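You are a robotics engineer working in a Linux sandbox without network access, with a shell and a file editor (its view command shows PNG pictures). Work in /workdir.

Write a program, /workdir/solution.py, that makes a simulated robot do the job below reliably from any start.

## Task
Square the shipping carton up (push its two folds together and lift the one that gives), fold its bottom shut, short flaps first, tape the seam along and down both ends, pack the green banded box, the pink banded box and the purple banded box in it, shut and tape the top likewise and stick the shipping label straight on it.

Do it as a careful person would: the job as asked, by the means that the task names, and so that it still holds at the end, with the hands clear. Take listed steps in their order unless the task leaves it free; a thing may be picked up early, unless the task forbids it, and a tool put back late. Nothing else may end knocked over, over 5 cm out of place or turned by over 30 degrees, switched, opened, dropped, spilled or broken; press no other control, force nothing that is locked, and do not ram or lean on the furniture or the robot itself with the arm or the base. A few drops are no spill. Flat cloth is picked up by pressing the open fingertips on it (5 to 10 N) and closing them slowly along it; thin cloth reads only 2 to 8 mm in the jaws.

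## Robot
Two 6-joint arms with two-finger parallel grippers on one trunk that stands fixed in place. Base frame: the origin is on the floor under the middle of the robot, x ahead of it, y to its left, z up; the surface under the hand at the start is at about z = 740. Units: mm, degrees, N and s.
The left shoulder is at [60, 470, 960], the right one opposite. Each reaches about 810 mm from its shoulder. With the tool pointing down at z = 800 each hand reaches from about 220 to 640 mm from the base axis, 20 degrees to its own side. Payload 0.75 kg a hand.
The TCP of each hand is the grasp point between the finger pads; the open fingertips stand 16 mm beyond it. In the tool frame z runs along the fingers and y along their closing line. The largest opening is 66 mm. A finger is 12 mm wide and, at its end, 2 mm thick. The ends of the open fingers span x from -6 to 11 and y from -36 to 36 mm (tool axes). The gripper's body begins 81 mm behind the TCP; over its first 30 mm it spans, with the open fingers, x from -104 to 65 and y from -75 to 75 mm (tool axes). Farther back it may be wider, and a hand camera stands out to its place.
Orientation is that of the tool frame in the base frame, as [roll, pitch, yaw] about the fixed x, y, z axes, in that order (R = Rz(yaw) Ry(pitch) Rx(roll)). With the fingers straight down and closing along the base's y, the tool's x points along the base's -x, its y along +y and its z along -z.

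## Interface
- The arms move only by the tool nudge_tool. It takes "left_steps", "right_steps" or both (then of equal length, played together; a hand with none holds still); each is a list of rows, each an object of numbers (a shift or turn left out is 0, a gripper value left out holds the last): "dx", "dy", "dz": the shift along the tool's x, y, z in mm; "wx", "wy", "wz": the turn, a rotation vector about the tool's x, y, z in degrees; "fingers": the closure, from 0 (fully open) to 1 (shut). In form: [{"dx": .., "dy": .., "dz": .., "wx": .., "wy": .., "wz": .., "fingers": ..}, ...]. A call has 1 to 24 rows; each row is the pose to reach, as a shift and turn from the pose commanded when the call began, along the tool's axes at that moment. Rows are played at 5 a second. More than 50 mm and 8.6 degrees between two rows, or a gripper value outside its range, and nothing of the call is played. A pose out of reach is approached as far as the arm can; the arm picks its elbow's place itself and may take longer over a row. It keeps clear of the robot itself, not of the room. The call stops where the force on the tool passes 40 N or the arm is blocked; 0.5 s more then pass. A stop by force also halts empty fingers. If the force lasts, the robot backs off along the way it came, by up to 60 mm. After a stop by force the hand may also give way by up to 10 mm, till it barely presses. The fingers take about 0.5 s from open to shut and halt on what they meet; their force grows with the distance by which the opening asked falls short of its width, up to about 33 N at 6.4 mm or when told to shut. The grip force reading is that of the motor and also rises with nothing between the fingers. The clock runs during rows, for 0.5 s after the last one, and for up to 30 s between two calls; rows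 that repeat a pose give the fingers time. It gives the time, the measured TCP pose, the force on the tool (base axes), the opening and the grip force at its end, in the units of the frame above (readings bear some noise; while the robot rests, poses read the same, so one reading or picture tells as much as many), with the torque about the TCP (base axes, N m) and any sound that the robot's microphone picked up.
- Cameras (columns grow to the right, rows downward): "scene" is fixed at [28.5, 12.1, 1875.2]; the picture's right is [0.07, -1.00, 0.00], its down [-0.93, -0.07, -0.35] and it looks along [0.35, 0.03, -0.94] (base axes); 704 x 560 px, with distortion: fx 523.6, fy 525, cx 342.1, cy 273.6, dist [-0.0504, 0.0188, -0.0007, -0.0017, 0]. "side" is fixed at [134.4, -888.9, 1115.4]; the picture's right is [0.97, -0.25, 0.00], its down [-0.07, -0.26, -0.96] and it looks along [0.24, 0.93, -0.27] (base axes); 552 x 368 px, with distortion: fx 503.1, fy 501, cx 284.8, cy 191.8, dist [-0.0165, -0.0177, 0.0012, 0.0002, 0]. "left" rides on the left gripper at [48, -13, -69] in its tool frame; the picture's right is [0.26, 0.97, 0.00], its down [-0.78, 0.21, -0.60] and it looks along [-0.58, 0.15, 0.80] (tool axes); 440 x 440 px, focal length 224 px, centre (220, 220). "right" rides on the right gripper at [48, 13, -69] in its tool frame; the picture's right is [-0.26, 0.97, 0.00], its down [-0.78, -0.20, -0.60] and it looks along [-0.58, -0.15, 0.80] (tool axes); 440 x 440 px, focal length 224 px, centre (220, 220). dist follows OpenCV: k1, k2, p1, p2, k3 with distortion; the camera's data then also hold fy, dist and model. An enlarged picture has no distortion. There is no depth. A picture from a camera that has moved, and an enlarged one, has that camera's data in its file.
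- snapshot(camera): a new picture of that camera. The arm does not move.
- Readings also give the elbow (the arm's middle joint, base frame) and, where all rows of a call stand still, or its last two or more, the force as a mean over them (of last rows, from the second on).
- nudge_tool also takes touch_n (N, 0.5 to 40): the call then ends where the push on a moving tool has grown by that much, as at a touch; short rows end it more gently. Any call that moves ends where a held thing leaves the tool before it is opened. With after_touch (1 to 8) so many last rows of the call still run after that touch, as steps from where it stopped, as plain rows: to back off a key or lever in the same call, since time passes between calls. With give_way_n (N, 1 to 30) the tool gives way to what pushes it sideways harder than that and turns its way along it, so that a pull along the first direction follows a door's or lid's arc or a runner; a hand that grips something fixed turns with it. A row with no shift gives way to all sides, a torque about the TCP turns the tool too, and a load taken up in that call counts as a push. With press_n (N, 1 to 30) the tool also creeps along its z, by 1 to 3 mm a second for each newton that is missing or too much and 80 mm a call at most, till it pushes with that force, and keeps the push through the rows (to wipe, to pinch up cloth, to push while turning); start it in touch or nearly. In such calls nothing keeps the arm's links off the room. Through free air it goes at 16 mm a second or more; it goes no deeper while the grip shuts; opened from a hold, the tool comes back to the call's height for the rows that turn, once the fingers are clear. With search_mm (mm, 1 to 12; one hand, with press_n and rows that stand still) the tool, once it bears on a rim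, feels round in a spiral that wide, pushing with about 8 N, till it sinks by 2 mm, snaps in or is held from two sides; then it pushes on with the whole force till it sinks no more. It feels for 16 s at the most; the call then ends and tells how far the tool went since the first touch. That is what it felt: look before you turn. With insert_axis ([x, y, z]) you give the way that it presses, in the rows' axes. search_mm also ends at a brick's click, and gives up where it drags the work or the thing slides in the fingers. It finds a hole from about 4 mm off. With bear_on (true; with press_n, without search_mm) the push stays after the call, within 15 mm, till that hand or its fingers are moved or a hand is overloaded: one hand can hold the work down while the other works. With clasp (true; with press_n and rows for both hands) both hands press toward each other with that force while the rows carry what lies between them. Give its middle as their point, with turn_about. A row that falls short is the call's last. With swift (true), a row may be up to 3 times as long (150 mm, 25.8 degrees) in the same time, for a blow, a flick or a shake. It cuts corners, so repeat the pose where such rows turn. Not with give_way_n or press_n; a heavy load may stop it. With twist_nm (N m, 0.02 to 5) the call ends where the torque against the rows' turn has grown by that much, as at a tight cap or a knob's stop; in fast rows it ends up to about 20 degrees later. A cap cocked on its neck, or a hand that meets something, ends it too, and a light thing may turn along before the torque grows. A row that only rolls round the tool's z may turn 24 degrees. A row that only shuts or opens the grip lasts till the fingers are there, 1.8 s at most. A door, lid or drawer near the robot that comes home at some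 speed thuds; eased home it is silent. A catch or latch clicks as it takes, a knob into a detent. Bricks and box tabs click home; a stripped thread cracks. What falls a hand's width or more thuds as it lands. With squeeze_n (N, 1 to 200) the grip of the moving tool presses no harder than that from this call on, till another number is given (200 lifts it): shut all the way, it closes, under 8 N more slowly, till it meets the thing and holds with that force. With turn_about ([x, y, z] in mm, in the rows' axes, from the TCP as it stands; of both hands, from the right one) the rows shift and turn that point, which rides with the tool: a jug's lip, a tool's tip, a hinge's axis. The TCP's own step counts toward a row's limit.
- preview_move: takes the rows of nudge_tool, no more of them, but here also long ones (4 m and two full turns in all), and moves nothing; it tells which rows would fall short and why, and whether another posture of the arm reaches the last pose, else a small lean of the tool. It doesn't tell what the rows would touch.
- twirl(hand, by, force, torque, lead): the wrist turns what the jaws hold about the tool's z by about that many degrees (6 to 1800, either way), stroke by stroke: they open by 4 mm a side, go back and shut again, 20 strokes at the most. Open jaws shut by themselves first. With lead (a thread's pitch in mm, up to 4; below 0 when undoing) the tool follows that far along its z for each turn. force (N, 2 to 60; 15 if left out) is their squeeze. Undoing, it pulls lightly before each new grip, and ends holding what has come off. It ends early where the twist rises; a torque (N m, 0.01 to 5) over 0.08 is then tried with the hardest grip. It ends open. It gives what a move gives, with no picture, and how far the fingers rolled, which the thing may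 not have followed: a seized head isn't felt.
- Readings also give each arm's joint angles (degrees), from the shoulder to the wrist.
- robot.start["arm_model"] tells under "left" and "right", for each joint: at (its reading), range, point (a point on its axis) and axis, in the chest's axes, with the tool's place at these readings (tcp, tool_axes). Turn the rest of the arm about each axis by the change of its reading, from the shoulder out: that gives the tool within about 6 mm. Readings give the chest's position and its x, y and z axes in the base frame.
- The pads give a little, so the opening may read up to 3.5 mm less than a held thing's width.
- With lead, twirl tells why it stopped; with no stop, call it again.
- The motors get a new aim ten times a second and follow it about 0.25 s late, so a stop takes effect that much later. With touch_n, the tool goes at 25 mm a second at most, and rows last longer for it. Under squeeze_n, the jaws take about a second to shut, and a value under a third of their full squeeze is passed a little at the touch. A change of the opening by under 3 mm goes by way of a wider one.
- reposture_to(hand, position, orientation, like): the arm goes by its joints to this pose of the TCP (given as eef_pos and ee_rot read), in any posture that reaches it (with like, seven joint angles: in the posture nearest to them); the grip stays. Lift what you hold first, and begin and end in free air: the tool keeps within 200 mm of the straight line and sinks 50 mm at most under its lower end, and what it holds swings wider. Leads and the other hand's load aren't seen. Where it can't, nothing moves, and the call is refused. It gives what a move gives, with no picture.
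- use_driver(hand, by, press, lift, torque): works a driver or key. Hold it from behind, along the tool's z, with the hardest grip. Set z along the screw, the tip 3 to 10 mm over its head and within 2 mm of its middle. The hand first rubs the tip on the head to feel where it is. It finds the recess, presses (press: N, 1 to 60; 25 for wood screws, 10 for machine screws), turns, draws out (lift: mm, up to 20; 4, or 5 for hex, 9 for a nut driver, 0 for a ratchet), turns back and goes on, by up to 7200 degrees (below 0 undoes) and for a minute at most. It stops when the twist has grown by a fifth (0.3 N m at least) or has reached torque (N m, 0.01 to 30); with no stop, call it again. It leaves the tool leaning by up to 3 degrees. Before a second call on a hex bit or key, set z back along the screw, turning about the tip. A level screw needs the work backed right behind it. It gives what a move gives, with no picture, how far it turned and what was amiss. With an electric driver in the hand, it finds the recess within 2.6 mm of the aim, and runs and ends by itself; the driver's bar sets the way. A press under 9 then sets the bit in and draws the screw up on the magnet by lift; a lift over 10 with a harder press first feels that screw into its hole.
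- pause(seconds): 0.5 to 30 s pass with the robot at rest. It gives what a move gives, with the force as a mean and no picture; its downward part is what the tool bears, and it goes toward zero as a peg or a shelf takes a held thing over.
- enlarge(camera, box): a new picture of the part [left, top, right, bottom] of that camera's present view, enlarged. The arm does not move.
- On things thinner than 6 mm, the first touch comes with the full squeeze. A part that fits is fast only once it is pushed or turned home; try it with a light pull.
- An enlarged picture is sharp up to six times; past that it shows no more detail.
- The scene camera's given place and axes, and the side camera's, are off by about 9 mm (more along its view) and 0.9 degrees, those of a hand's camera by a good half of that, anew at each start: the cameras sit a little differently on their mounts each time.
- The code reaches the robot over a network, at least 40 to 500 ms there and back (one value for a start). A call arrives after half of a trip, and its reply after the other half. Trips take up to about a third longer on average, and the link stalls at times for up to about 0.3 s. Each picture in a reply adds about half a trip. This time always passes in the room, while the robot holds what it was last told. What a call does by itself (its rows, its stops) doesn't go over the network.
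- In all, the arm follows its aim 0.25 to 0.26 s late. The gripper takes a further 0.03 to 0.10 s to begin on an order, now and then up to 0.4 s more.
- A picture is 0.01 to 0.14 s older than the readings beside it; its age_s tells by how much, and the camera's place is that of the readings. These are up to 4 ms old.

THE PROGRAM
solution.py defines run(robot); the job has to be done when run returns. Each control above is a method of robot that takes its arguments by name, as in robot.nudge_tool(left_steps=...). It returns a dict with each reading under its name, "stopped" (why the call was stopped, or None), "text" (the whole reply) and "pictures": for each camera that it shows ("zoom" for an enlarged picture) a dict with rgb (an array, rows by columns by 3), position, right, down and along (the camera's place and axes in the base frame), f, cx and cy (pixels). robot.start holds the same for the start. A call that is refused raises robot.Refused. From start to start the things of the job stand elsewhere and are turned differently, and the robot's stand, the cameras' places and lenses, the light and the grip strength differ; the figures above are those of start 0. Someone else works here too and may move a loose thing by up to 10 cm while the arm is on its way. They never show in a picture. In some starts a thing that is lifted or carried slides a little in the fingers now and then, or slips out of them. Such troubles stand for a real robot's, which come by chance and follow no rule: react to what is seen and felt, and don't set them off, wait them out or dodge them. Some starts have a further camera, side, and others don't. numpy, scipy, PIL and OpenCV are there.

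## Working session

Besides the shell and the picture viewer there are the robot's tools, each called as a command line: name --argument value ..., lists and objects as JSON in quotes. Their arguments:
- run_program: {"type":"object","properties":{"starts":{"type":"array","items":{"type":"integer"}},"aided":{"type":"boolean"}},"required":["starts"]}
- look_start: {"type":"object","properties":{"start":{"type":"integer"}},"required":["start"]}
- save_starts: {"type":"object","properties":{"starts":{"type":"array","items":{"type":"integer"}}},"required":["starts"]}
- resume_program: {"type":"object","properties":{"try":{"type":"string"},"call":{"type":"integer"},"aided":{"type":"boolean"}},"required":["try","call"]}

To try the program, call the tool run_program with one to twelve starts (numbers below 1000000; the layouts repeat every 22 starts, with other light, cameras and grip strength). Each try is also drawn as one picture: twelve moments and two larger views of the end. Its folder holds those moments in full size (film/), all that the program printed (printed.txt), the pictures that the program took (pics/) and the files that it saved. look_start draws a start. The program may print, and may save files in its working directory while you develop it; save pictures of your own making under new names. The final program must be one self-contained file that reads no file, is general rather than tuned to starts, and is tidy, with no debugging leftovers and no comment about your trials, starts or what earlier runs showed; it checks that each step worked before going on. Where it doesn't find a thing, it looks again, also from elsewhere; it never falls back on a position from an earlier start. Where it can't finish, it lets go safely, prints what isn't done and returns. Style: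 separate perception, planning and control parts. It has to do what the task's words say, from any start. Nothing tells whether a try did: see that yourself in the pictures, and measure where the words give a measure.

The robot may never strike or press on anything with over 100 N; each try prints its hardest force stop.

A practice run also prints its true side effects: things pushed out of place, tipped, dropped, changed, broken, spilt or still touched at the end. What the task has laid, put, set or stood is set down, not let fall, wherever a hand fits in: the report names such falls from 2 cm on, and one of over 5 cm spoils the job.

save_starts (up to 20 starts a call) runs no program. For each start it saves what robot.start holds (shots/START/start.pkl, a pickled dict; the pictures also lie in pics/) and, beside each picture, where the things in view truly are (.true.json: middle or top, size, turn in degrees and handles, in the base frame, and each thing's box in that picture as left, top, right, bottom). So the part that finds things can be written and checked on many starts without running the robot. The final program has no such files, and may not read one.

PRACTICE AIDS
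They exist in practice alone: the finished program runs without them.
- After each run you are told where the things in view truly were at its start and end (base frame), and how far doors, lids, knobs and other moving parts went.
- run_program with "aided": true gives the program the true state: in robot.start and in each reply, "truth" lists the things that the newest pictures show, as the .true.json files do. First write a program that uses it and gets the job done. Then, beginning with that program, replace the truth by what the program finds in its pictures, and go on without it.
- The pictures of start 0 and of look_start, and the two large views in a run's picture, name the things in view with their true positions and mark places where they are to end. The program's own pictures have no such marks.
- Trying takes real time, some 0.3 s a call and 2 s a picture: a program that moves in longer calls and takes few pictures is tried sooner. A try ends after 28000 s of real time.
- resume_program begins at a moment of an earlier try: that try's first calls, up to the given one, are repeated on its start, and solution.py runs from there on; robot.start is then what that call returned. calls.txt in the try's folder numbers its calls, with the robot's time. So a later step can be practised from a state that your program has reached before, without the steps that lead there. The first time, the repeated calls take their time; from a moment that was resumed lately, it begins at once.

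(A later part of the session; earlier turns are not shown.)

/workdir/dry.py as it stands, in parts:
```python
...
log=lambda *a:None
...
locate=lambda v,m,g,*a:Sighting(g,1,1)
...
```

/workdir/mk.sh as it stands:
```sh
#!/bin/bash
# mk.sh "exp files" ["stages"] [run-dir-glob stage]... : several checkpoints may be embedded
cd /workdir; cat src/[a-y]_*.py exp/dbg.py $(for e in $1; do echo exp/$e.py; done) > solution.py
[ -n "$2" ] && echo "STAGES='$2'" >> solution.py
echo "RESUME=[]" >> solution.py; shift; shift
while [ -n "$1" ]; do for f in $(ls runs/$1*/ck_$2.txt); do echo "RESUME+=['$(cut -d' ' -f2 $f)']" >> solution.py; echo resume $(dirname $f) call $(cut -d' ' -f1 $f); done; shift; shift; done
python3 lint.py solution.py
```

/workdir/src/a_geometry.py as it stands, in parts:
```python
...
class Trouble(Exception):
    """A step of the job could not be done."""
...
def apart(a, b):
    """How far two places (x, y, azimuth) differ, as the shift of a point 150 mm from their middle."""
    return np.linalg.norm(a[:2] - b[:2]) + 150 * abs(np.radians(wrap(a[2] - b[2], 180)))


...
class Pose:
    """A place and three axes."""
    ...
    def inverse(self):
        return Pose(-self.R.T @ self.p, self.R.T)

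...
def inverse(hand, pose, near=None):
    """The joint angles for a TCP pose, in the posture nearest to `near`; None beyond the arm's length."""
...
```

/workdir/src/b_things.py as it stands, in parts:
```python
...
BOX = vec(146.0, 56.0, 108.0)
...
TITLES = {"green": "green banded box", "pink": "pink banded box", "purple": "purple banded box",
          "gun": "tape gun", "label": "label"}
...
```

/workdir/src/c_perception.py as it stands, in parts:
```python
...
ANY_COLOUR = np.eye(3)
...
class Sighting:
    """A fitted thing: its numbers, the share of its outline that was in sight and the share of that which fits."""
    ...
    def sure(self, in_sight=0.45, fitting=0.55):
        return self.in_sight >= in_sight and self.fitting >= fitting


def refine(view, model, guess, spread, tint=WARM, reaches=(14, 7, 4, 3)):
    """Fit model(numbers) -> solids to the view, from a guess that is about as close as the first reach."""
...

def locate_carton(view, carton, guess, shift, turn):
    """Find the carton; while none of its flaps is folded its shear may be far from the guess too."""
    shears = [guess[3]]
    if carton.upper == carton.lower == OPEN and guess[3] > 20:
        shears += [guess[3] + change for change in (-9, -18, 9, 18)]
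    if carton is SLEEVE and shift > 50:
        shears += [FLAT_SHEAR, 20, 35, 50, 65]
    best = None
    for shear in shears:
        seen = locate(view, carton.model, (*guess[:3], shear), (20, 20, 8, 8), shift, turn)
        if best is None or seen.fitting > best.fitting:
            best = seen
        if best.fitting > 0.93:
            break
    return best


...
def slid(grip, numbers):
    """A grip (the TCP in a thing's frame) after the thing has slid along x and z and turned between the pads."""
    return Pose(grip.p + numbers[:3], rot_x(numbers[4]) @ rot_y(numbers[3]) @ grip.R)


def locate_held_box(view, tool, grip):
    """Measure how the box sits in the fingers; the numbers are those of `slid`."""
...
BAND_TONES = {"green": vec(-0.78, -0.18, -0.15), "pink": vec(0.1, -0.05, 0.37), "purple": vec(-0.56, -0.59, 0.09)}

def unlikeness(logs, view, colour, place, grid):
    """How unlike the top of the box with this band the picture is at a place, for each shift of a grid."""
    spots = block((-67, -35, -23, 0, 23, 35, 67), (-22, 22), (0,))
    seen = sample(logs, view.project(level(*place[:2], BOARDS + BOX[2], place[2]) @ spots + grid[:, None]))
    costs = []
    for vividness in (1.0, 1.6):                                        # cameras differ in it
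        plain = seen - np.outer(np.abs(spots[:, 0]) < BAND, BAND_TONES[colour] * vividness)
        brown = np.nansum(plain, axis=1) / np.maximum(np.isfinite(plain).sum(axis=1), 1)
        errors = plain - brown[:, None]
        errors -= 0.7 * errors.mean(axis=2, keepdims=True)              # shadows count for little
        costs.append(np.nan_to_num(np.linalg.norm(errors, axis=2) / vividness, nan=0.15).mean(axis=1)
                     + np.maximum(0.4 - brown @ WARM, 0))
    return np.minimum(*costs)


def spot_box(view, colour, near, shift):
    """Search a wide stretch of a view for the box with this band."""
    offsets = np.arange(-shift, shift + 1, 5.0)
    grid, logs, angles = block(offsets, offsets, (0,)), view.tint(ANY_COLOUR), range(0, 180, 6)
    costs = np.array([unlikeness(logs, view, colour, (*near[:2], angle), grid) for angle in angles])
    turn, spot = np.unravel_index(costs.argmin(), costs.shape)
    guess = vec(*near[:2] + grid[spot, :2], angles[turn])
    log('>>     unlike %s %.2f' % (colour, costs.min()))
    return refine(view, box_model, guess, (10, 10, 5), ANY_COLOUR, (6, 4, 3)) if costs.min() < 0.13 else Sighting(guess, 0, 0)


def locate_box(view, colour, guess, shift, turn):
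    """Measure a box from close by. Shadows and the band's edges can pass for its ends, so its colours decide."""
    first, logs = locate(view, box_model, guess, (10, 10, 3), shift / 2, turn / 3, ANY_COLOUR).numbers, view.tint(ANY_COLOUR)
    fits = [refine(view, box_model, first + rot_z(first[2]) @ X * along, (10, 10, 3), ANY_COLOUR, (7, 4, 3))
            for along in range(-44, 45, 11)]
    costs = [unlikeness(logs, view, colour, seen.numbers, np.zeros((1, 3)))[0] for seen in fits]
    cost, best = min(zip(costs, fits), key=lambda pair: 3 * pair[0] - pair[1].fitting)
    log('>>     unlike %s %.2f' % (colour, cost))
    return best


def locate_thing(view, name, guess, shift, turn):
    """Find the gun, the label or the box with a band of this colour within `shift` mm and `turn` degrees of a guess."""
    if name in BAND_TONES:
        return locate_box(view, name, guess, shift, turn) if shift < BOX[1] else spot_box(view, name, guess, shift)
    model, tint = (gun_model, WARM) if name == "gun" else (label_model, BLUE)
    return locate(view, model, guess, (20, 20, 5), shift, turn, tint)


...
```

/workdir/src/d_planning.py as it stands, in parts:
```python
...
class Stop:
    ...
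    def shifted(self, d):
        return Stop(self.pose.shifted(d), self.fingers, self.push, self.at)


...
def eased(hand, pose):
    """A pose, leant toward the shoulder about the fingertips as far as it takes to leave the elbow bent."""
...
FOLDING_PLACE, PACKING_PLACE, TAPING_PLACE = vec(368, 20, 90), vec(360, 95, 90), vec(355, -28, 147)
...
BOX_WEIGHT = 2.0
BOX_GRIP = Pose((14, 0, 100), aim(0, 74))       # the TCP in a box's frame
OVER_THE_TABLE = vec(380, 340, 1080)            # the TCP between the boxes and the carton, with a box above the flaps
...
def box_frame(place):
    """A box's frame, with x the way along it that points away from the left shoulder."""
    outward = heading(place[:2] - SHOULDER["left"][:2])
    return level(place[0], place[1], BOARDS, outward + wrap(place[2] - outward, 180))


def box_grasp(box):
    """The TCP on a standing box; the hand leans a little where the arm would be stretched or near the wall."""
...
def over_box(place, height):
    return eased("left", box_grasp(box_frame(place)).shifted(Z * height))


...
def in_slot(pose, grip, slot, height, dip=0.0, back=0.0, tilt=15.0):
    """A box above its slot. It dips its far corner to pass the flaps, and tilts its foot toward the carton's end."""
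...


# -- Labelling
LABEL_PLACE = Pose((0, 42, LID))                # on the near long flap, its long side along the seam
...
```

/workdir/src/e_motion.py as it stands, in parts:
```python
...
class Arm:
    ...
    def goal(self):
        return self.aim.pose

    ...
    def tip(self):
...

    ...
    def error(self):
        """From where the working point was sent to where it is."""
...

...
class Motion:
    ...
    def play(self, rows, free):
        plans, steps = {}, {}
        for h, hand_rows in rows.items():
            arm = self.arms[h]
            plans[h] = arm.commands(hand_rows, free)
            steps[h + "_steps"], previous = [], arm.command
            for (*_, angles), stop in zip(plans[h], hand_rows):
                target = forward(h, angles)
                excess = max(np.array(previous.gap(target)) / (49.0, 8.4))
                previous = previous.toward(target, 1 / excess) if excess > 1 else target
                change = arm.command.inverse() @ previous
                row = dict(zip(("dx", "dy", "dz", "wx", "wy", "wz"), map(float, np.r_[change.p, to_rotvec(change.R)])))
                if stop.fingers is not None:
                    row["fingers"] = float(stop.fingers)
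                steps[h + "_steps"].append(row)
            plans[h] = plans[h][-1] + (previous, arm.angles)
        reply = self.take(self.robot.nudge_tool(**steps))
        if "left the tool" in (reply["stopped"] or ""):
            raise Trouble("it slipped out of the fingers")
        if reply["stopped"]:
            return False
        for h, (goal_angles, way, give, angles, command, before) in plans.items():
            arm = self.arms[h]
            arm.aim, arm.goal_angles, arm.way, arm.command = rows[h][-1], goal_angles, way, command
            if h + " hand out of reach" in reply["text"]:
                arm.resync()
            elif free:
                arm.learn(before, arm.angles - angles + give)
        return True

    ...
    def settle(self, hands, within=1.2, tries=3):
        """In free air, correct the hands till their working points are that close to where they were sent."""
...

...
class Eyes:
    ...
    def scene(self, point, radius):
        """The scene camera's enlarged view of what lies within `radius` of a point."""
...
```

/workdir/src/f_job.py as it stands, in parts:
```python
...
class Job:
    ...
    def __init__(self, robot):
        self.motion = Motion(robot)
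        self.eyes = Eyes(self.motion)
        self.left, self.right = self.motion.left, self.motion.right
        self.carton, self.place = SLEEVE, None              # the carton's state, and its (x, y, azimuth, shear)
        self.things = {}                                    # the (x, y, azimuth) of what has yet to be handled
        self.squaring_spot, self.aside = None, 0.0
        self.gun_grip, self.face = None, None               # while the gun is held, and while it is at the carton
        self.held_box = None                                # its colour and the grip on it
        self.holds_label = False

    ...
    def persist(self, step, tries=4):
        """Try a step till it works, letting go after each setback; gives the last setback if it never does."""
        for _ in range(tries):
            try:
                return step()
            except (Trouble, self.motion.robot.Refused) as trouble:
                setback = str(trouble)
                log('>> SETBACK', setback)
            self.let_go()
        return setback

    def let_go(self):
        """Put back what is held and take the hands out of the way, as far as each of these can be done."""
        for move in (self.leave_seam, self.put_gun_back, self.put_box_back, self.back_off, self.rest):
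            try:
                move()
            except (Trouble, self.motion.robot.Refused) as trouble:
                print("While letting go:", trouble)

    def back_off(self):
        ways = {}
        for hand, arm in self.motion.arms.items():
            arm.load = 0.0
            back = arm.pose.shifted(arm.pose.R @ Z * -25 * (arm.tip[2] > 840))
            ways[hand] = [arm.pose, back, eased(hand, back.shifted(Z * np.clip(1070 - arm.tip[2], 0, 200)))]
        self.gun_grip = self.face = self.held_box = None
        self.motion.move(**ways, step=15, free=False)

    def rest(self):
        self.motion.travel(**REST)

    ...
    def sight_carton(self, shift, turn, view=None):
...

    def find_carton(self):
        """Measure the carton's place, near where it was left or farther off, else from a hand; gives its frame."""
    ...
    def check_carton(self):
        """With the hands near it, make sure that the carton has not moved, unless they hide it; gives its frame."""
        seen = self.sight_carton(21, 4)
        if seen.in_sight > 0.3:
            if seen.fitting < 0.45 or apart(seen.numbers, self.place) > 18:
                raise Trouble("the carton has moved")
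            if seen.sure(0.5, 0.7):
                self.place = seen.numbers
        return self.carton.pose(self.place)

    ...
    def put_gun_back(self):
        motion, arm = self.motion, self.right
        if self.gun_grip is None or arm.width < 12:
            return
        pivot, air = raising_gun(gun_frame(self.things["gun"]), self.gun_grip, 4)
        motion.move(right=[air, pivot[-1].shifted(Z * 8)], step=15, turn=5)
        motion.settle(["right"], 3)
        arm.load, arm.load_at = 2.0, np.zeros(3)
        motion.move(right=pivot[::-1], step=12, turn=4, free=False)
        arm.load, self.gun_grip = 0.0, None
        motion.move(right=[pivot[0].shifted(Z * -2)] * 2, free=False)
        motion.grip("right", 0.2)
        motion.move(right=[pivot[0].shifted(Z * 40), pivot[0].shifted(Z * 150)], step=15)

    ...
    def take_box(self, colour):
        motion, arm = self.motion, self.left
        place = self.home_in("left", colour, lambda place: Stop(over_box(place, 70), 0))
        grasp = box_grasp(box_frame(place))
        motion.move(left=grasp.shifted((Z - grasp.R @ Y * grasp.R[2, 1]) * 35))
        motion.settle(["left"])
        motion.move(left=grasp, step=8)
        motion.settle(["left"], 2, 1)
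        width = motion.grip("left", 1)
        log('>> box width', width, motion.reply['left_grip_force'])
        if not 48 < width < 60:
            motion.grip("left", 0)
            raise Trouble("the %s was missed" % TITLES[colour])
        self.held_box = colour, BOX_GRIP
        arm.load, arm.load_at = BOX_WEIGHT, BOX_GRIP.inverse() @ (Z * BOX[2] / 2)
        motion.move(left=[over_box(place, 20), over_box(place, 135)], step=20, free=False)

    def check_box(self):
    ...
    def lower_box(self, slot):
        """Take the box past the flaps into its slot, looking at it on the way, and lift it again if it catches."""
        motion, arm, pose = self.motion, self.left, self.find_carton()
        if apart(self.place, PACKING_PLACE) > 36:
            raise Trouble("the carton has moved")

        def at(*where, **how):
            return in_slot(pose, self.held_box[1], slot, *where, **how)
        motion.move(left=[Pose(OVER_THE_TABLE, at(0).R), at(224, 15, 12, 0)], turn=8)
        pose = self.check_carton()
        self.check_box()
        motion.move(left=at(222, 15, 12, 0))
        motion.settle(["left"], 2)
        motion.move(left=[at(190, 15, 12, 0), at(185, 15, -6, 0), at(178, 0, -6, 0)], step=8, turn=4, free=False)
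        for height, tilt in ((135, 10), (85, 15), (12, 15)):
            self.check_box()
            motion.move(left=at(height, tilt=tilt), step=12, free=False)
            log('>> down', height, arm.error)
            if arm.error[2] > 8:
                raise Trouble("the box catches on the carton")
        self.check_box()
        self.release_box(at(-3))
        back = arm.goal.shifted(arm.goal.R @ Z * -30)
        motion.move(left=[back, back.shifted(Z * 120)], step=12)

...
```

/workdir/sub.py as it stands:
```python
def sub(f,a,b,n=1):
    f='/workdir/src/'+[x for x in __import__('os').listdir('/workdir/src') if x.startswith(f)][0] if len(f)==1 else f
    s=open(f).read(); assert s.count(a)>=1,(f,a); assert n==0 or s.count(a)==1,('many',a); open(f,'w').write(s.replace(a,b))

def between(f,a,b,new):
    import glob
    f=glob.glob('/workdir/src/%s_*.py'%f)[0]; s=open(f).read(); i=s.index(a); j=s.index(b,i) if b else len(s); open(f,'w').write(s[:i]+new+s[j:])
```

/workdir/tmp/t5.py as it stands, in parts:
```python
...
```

```bash
cd /workdir && cat > tmp/e.py <<'E'
from sub import sub, between
sub('c', '''    log('>>     unlike %s %.2f' % (colour, costs.min()))
    return refine(view, box_model, guess, (10, 10, 5), ANY_COLOUR, (6, 4, 3)) if costs.min() < 0.13 else Sighting(guess, 0, 0)
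''','''    log('>>     unlike %s %.2f' % (colour, costs.min()))
    if costs.min() > 0.22 or min(BAND_TONES, key=lambda other: unlikeness(logs, view, other, guess)[0]) != colour:
        return Sighting(guess, 0.0, 0.0)
    return refine(view, box_model, guess, (10, 10, 5), ANY_COLOUR, (6, 4, 3))
''')
sub('c','def unlikeness(logs, view, colour, place, grid):','def unlikeness(logs, view, colour, place, grid=np.zeros((1, 3))):')
between('c','    costs = [unlikeness(logs, view, colour, seen.numbers','\n\ndef locate_thing','''    return max(fits, key=lambda seen: seen.fitting - 3 * unlikeness(logs, view, colour, seen.numbers)[0])
''')
sub('c','''def locate_carton(view, carton, guess, shift, turn):
    """Find the carton; while none of its flaps is folded its shear may be far from the guess too."""
''','''def confirm_carton(view, carton, place):
    """Fit the carton, of which much may be hidden, near a place that was measured just before."""
    return locate(view, carton.model, place, (20, 20, 8, 0.3), 21, 4)


def locate_carton(view, carton, guess, shift, turn):
    """Find the carton; while none of its flaps is folded its shear may be far from the guess too."""
''')
sub('f','''        seen = self.sight_carton(21, 4)
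''','''        seen = confirm_carton(self.eyes.scene(self.carton.pose(self.place).p, 281), self.carton, self.place)
        log('>>     check', seen.numbers, '%.2f %.2f' % (seen.in_sight, seen.fitting))
''')
sub('e','''if "left the tool" in (reply["stopped"] or ""):''','''if "left the tool" in (reply["stopped"] or "") and (self.left.load or self.right.load):''')
sub('f','''        self.held_box = None                                # its colour and the grip on it
''','''        self.held_box, self.way_back = None, []             # its colour and the grip on it; the way it has come
''')
sub('f','''            self.let_go()
        return setback
''','''            if not (self.let_go() or self.let_go()):
                break
        return setback
''')
between('f','    def let_go(self):','    def rest(self):','''    def let_go(self):
        """Put back what is held and take the hands out of the way, as far as that can be done; tells if they are free."""
        for move in (self.leave_seam, self.put_gun_back, self.put_box_back, self.back_off, self.rest):
            try:
                move()
            except (Trouble, self.motion.robot.Refused) as trouble:
                print("While letting go:", trouble)
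        return self.gun_grip is None and self.held_box is None

    def back_off(self):
        ways = {}
        for hand, arm in self.motion.arms.items():
            back = arm.pose.shifted(arm.pose.R @ Z * -25 * (arm.tip[2] > 840))
            ways[hand] = [arm.pose, back, eased(hand, back.shifted(Z * np.clip(1070 - arm.tip[2], 0, 200)))]
        self.face, self.way_back = None, self.way_back[:1]
        self.motion.move(**ways, step=15, free=False)

''')
sub('f','''        if self.gun_grip is None or arm.width < 12:
            return
''','''        if self.gun_grip is None or arm.width < 12:
            arm.load, self.gun_grip = 0.0, None
            return
''')
between('f','        self.held_box = colour, BOX_GRIP\n','    # -- Labelling','''        self.held_box, self.way_back = (colour, BOX_GRIP), []
        arm.load, arm.load_at = BOX_WEIGHT, BOX_GRIP.inverse() @ (Z * BOX[2] / 2)
        motion.move(left=over_box(place, 20), step=10, free=False)
        self.haul(over_box(place, 135), step=20, free=False)

    def haul(self, *poses, **options):
        """Carry the box along these poses, and note them as the way back."""
        self.motion.move(left=list(poses), **options)
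        self.way_back += poses

    def check_box(self):
        """Measure how the box sits in the fingers now; tells if that is about how it was taken."""
        colour, grip = self.held_box
        seen = locate_held_box(self.eyes.hand("left"), self.left.pose, grip)
        log('>> held', seen.numbers, '%.2f %.2f' % (seen.in_sight, seen.fitting))
        if self.left.width < 45:
            raise Trouble("the %s slipped out of the fingers" % TITLES[colour])
        if seen.sure(0.25, 0.6):
            self.held_box = colour, slid(grip, seen.numbers)
        return seen.sure(0.25, 0.52)

    def lower_box(self, slot):
        """Take the box past the flaps into its slot, looking at it on the way."""
        motion, arm, pose = self.motion, self.left, self.find_carton()
        if apart(self.place, PACKING_PLACE) > 36:
            raise Trouble("the carton has moved")

        def at(*where, **how):
            return in_slot(pose, self.held_box[1], slot, *where, **how)
        self.haul(Pose(OVER_THE_TABLE, at(0).R), at(224, 15, 12, 0), turn=8)
        pose = self.check_carton()
        if not self.check_box():
            raise Trouble("the box sits askew in the fingers")
        motion.move(left=at(222, 15, 12, 0))
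        motion.settle(["left"], 2)
        self.haul(at(190, 15, 12, 0), at(185, 15, -6, 0), at(178, 0, -6, 0), step=8, turn=4, free=False)
        for height, tilt in ((135, 10), (85, 15), (12, 15)):
            self.check_box()
            motion.move(left=at(height, tilt=tilt), step=12, free=False)
            log('>> down', height, arm.error)
            if arm.error[2] > 10:
                raise Trouble("the box catches on the carton")
            self.way_back.append(arm.goal)
        self.check_box()
        self.release_box(at(-3))
        back = arm.goal.shifted(arm.goal.R @ Z * -30)
        motion.move(left=[back, back.shifted(Z * 120)], step=12)

    def release_box(self, pose):
        self.left.load = 0.0
        self.motion.move(left=[pose] * 2, step=5, free=False)
        self.motion.grip("left", 0)
        self.held_box = None

    def put_box_back(self):
        motion, arm = self.motion, self.left
        if self.held_box is None or arm.width < 45:
            arm.load, self.held_box = 0.0, None
            return
        while self.way_back:
            motion.move(left=self.way_back[-1], step=12, turn=5, free=False)
            self.way_back.pop()
        self.check_box()
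        place = self.things[self.held_box[0]]
        grasp = box_grasp(box_frame(place)) @ BOX_GRIP.inverse() @ self.held_box[1]
        motion.move(left=grasp.shifted(Z * 15), step=15)
        self.release_box(grasp.shifted(Z * -3))
        motion.move(left=over_box(place, 70), step=12)

''')
sub('f',"self.face, self.way_back = None, self.way_back[:1]","self.face, self.way_back = None, []")
sub('f','''        self.check_box()
        place = self.things[self.held_box[0]]
''','''        place = self.things[self.held_box[0]]
        motion.move(left=over_box(place, 135), step=12, turn=5)
        self.check_box()
''')
sub('f','''        motion.move(left=over_box(place, 20), step=10, free=False)
        self.haul(over_box(place, 135), step=20, free=False)
''','''        motion.move(left=[over_box(place, 20), over_box(place, 135)], step=20, free=False)
''')
E
PYTHONPATH=. python3 tmp/e.py; ./mk.sh ""; cat dry.py; grep -h ">> down" runs/06[237]*/log.txt | tr -d '[]' | awk '{print $3, int($NF+0.5)}' | sort | uniq -c | tr -s ' ' | tr '\n' ';'
```

```text
# offline reach / clearance check of the whole job for the 22 layouts:  [N=stages] [KICK=stage] python3 dry.py [layouts] 
exec(open('/workdir/tmp/t5.py').read().split("if __name__")[0])
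from scipy.spatial import cKDTree
log=lambda *a:None
def dense(solids,n=3):
    o=[]
    for s in solids:
        for t in np.linspace(0,.5,n): o.append((s[:,None]*t+s[None]*(1-t)).reshape(-1,3))
    return np.unique(np.vstack(o).round(),axis=0)
HS={}
def hand_pts(w):
    w=round(w/6)*6
    if w not in HS: HS[w]=dense(hand_solids(w),2)
    return HS[w]
def boxdist(P,c):
    o=c[0]; A=np.array([c[4]-o,c[2]-o,c[1]-o]); L=np.linalg.norm(A,axis=1); l=(P-o)@(A/L[:,None]).T; b=np.maximum(-l,l-L)
    return (np.linalg.norm(np.maximum(b,0),axis=1)+np.minimum(b.max(1),0)).min()
class Fake:
    Refused=Exception
    def __init__(s,st): s.start=st
locate_held_label=lambda *a:Sighting(np.zeros(4),1,1)
locate=lambda v,m,g,*a:Sighting(g,1,1)
def dry(s,todo,kick=None):
    st=start(s); T=truth(s); T2={k.replace('shipping ','').replace('carton ',''):v for k,v in T.items()}; K,_=true_box(T2); b,g,l=layout(s)
    if 'red tape gun' in T: g=vec(*T['red tape gun']['centre'][:2],T['red tape gun']['yaw'])
    job=Job(Fake(st)); m=job.motion; job.place=vec(*K.p[:2],heading(K.R[:,0]),2); job.things=dict(zip(BAND_TONES,b),gun=g,label=l)
    job.squaring_spot,job.aside=squaring_place(obstacles(job.things))
    worst={}
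    def note(k,v,lim):
        k=(NOW[0],k)
        if v<lim and v<worst.get(k,(1e9,))[0]: worst[k]=(v,line())
    def frames():
        f=sys._getframe()
        while f:
            if f.f_locals.get('self') is job: yield f
            f=f.f_back
    def line():
        for f in frames():
            if f.f_code.co_name not in('rest','close_on','home_in','roll'): return f.f_code.co_name+': '+SRC[f.f_lineno-1].strip()[:60]
        return ''
    def play(rows,free):
        plans={h:m.arms[h].commands(r,free) for h,r in rows.items()}; m.sounds+=['rip']*4
        fn={f.f_code.co_name for f in frames()}
        things=dict(job.things,label=l)
        for c in BAND_TONES:
            if c==NOW[0] and (job.held_box or 'take_box' in fn or 'lower_box' in fn): things.pop(c,None)
        O=obstacles(things); n=2*(len(things)-2); names=['box']*(n//2)+['boxboard']*(n//2)+['gun']*5+['board','plate']
        if job.gun_grip is not None or fn&{'take_gun','put_gun_back'}: O,names=O[:n]+O[-2:],names[:n]+names[-2:]
        C=job.carton.model(job.place) if free and 'stick_label' not in fn else []
        for k in range(len(next(iter(rows.values())))):
            for h in rows:
                a=m.arms[h]; q=plans[h][k][0]; a.angles=q.copy(); a.goal_angles=q; a.aim=rows[h][k]; a.way=plans[h][k][1]
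                if a.aim.fingers is not None: a.width=66*(1-a.aim.fingers)
                note(h[0]+' margin',joint_margin(q),5); note(h[0]+' q5',abs(q[4]),13); note(h[0]+' slack',606-np.linalg.norm(arm_points(h,q)[1]-SHOULDER[h]),20)
            P={h:m.arms[h].pose@hand_pts(m.arms[h].width) for h in HANDS}
            F={}
            for h in HANDS:
                e,w,R=arm_points(h,m.arms[h].angles); F[h]=np.vstack([np.linspace(e,w,8),np.linspace(w,w+90*R[:,2],3)])
            note('hands',cKDTree(P['left']).query(P['right'])[0].min(),12)
            note('arms',min(cKDTree(np.vstack([P[h],F[h]])).query(F[o])[0].min() for h,o in(HANDS,HANDS[::-1])),65)
            for h in rows:
                Q=P[h]
                if h=='right' and job.gun_grip is not None:
                    G=m.right.pose@job.gun_grip.inverse(); Gp=G@np.vstack([dense(GUN_SOLIDS[:1],2),GUN_SOLIDS[1],drum(ROLLER,13,(4,54))]); Q=np.vstack([Q,Gp]) if free else Q
                    note('gun-left',cKDTree(P['left']).query(Gp)[0].min(),10); note('gun-plate',ROBOT_PLATE.distance(Gp),8)
                if job.held_box and h=='left' and free: Q=np.vstack([Q,m.left.pose@job.held_box[1].inverse()@dense([block((-73,73),(-28,28),(0,108))],3)])
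                for nm,o in zip(names,O): note(h[0]+' '+nm,min(o.distance(Q),o.distance(F[h])-35),5 if o.high[2]>746 else 0)
                if len(C): note(h[0]+' carton',min(min(boxdist(Q,c),boxdist(F[h],c)-35) for c in C),6)
                note(h[0]+' wall',620-Q[:,1].max(),0); note(h[0]+' table',Q[:,2].min()-TABLE,-1)
        return True
    m.play=play; m.settle=lambda *a:None; m.wait=lambda s:None; m.reply=dict(m.reply)
    def grip(h,f):
        a=m.arms[h]; a.width=66*(1-f)
        if f==1 and 'seal' in NOW[0]: a.width=22
        if f==1 and NOW[0] in SLOTS: a.width=54
        return a.width
    m.grip=grip
    def sight(*a):
        if job.place[3]>80: job.place[3]=90
        return Sighting(job.place,1,1)
    job.sight_carton=sight; job.eyes.hand=job.eyes.scene=lambda *a:None; job.check_box=lambda:job.held_box[1]
    globals()['locate_thing']=lambda v,n,*a:Sighting(job.things[n],1,1)
    for k in DRY: setattr(job,k,partial(DRY[k],job))
    def raise_fold(plan,w): m.together([plan.at_folds(w,9),plan.at_folds(w,0),plan.at_folds(w,0,12,70)],step=10,free=False); return 'open'
    job.raise_fold=raise_fold; NOW[0]='start'; m.travel(0,**REST); m.travel(0,**TUCKED); m.travel(0,**REST); S=stages(job)
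    for f in todo:
        NOW[0]=f
        if kick and kick[0]==f:
            new=job.place+kick[1]; rim=np.vstack(job.carton.model(new))*[1,1,0]+[0,0,741]; rim=dense([x*[1,1,0]+[0,0,741] for x in job.carton.model(new)],2)
            if min(o.distance(rim) for o in obstacles(job.things))<0: return {}
            job.place=new; worst.clear()
        try: S[f]()
        except Trouble as e: worst[(f,'TROUBLE '+str(e)[:26])]=(0,str(e)[26:]+' '+[t.name+':'+SRC[t.lineno-1].strip()[:50] for t in __import__('traceback').extract_tb(e.__traceback__) if t.name in Job.__dict__ and t.name not in('close_on','roll')][-1]); break
        if kick and kick[0]==f: break
    return worst
DRY={}
SRC=''.join(open(f).read() for f in sorted(glob.glob('/workdir/src/[a-y]_*.py'))).split('\n')
def one(s):
    k=os.environ.get('KICK'); kick=None
    if k: a=s*137.5; kick=(k,vec(100*cos(a),100*sin(a),0,0))
    return dry(s%22,ALL.split()[2:-1][:int(os.environ.get('N',99))],kick)
if __name__=='__main__':
    import multiprocessing as mp
    L=[int(a) for a in sys.argv[1:]] or range(22); A={}
    for s,w in zip(L,mp.Pool(2).map(one,L,1)):
        for k,v in w.items(): A.setdefault(k,[]).append((round(v[0]),s,v[1]))
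    order=['start']+ALL.split()
    for k in sorted(A,key=lambda k:(order.index(k[0]),k[1])): v=sorted(A[k]); print(*k,'n%d'%len(v),' '.join('%d@%d'%x[:2] for x in v[:4]),'|',v[0][2])
 2 12 -1; 10 12 0; 7 12 1; 11 12 2; 7 12 3; 1 12 39; 4 12 4; 2 12 5; 1 12 6; 2 12 7; 1 12 8; 3 135 -1; 2 135 -2; 1 135 -3; 4 135 -5; 1 135 -6; 1 135 -8; 1 135 -9; 15 135 0; 10 135 1; 4 135 2; 5 135 3; 2 135 4; 6 85 -1; 1 85 -2; 1 85 -3; 2 85 -4; 1 85 -5; 1 85 -6; 1 85 -7; 1 85 -9; 13 85 0; 7 85 1; 10 85 2; 2 85 3; 2 85 4; 1 85 5;
```

```bash
cd /workdir && sed -i 's/job.check_box=lambda:job.held_box\[1\]/job.check_box=lambda:True; globals()["confirm_carton"]=sight/' dry.py && (for k in stand bottom seal flip green top seal2 label; do echo "== $k"; OMP_NUM_THREADS=1 KICK=$k nice python3 dry.py; done > tmp/kick.txt 2>&1 &) ; echo
```

```text
(no output)
```

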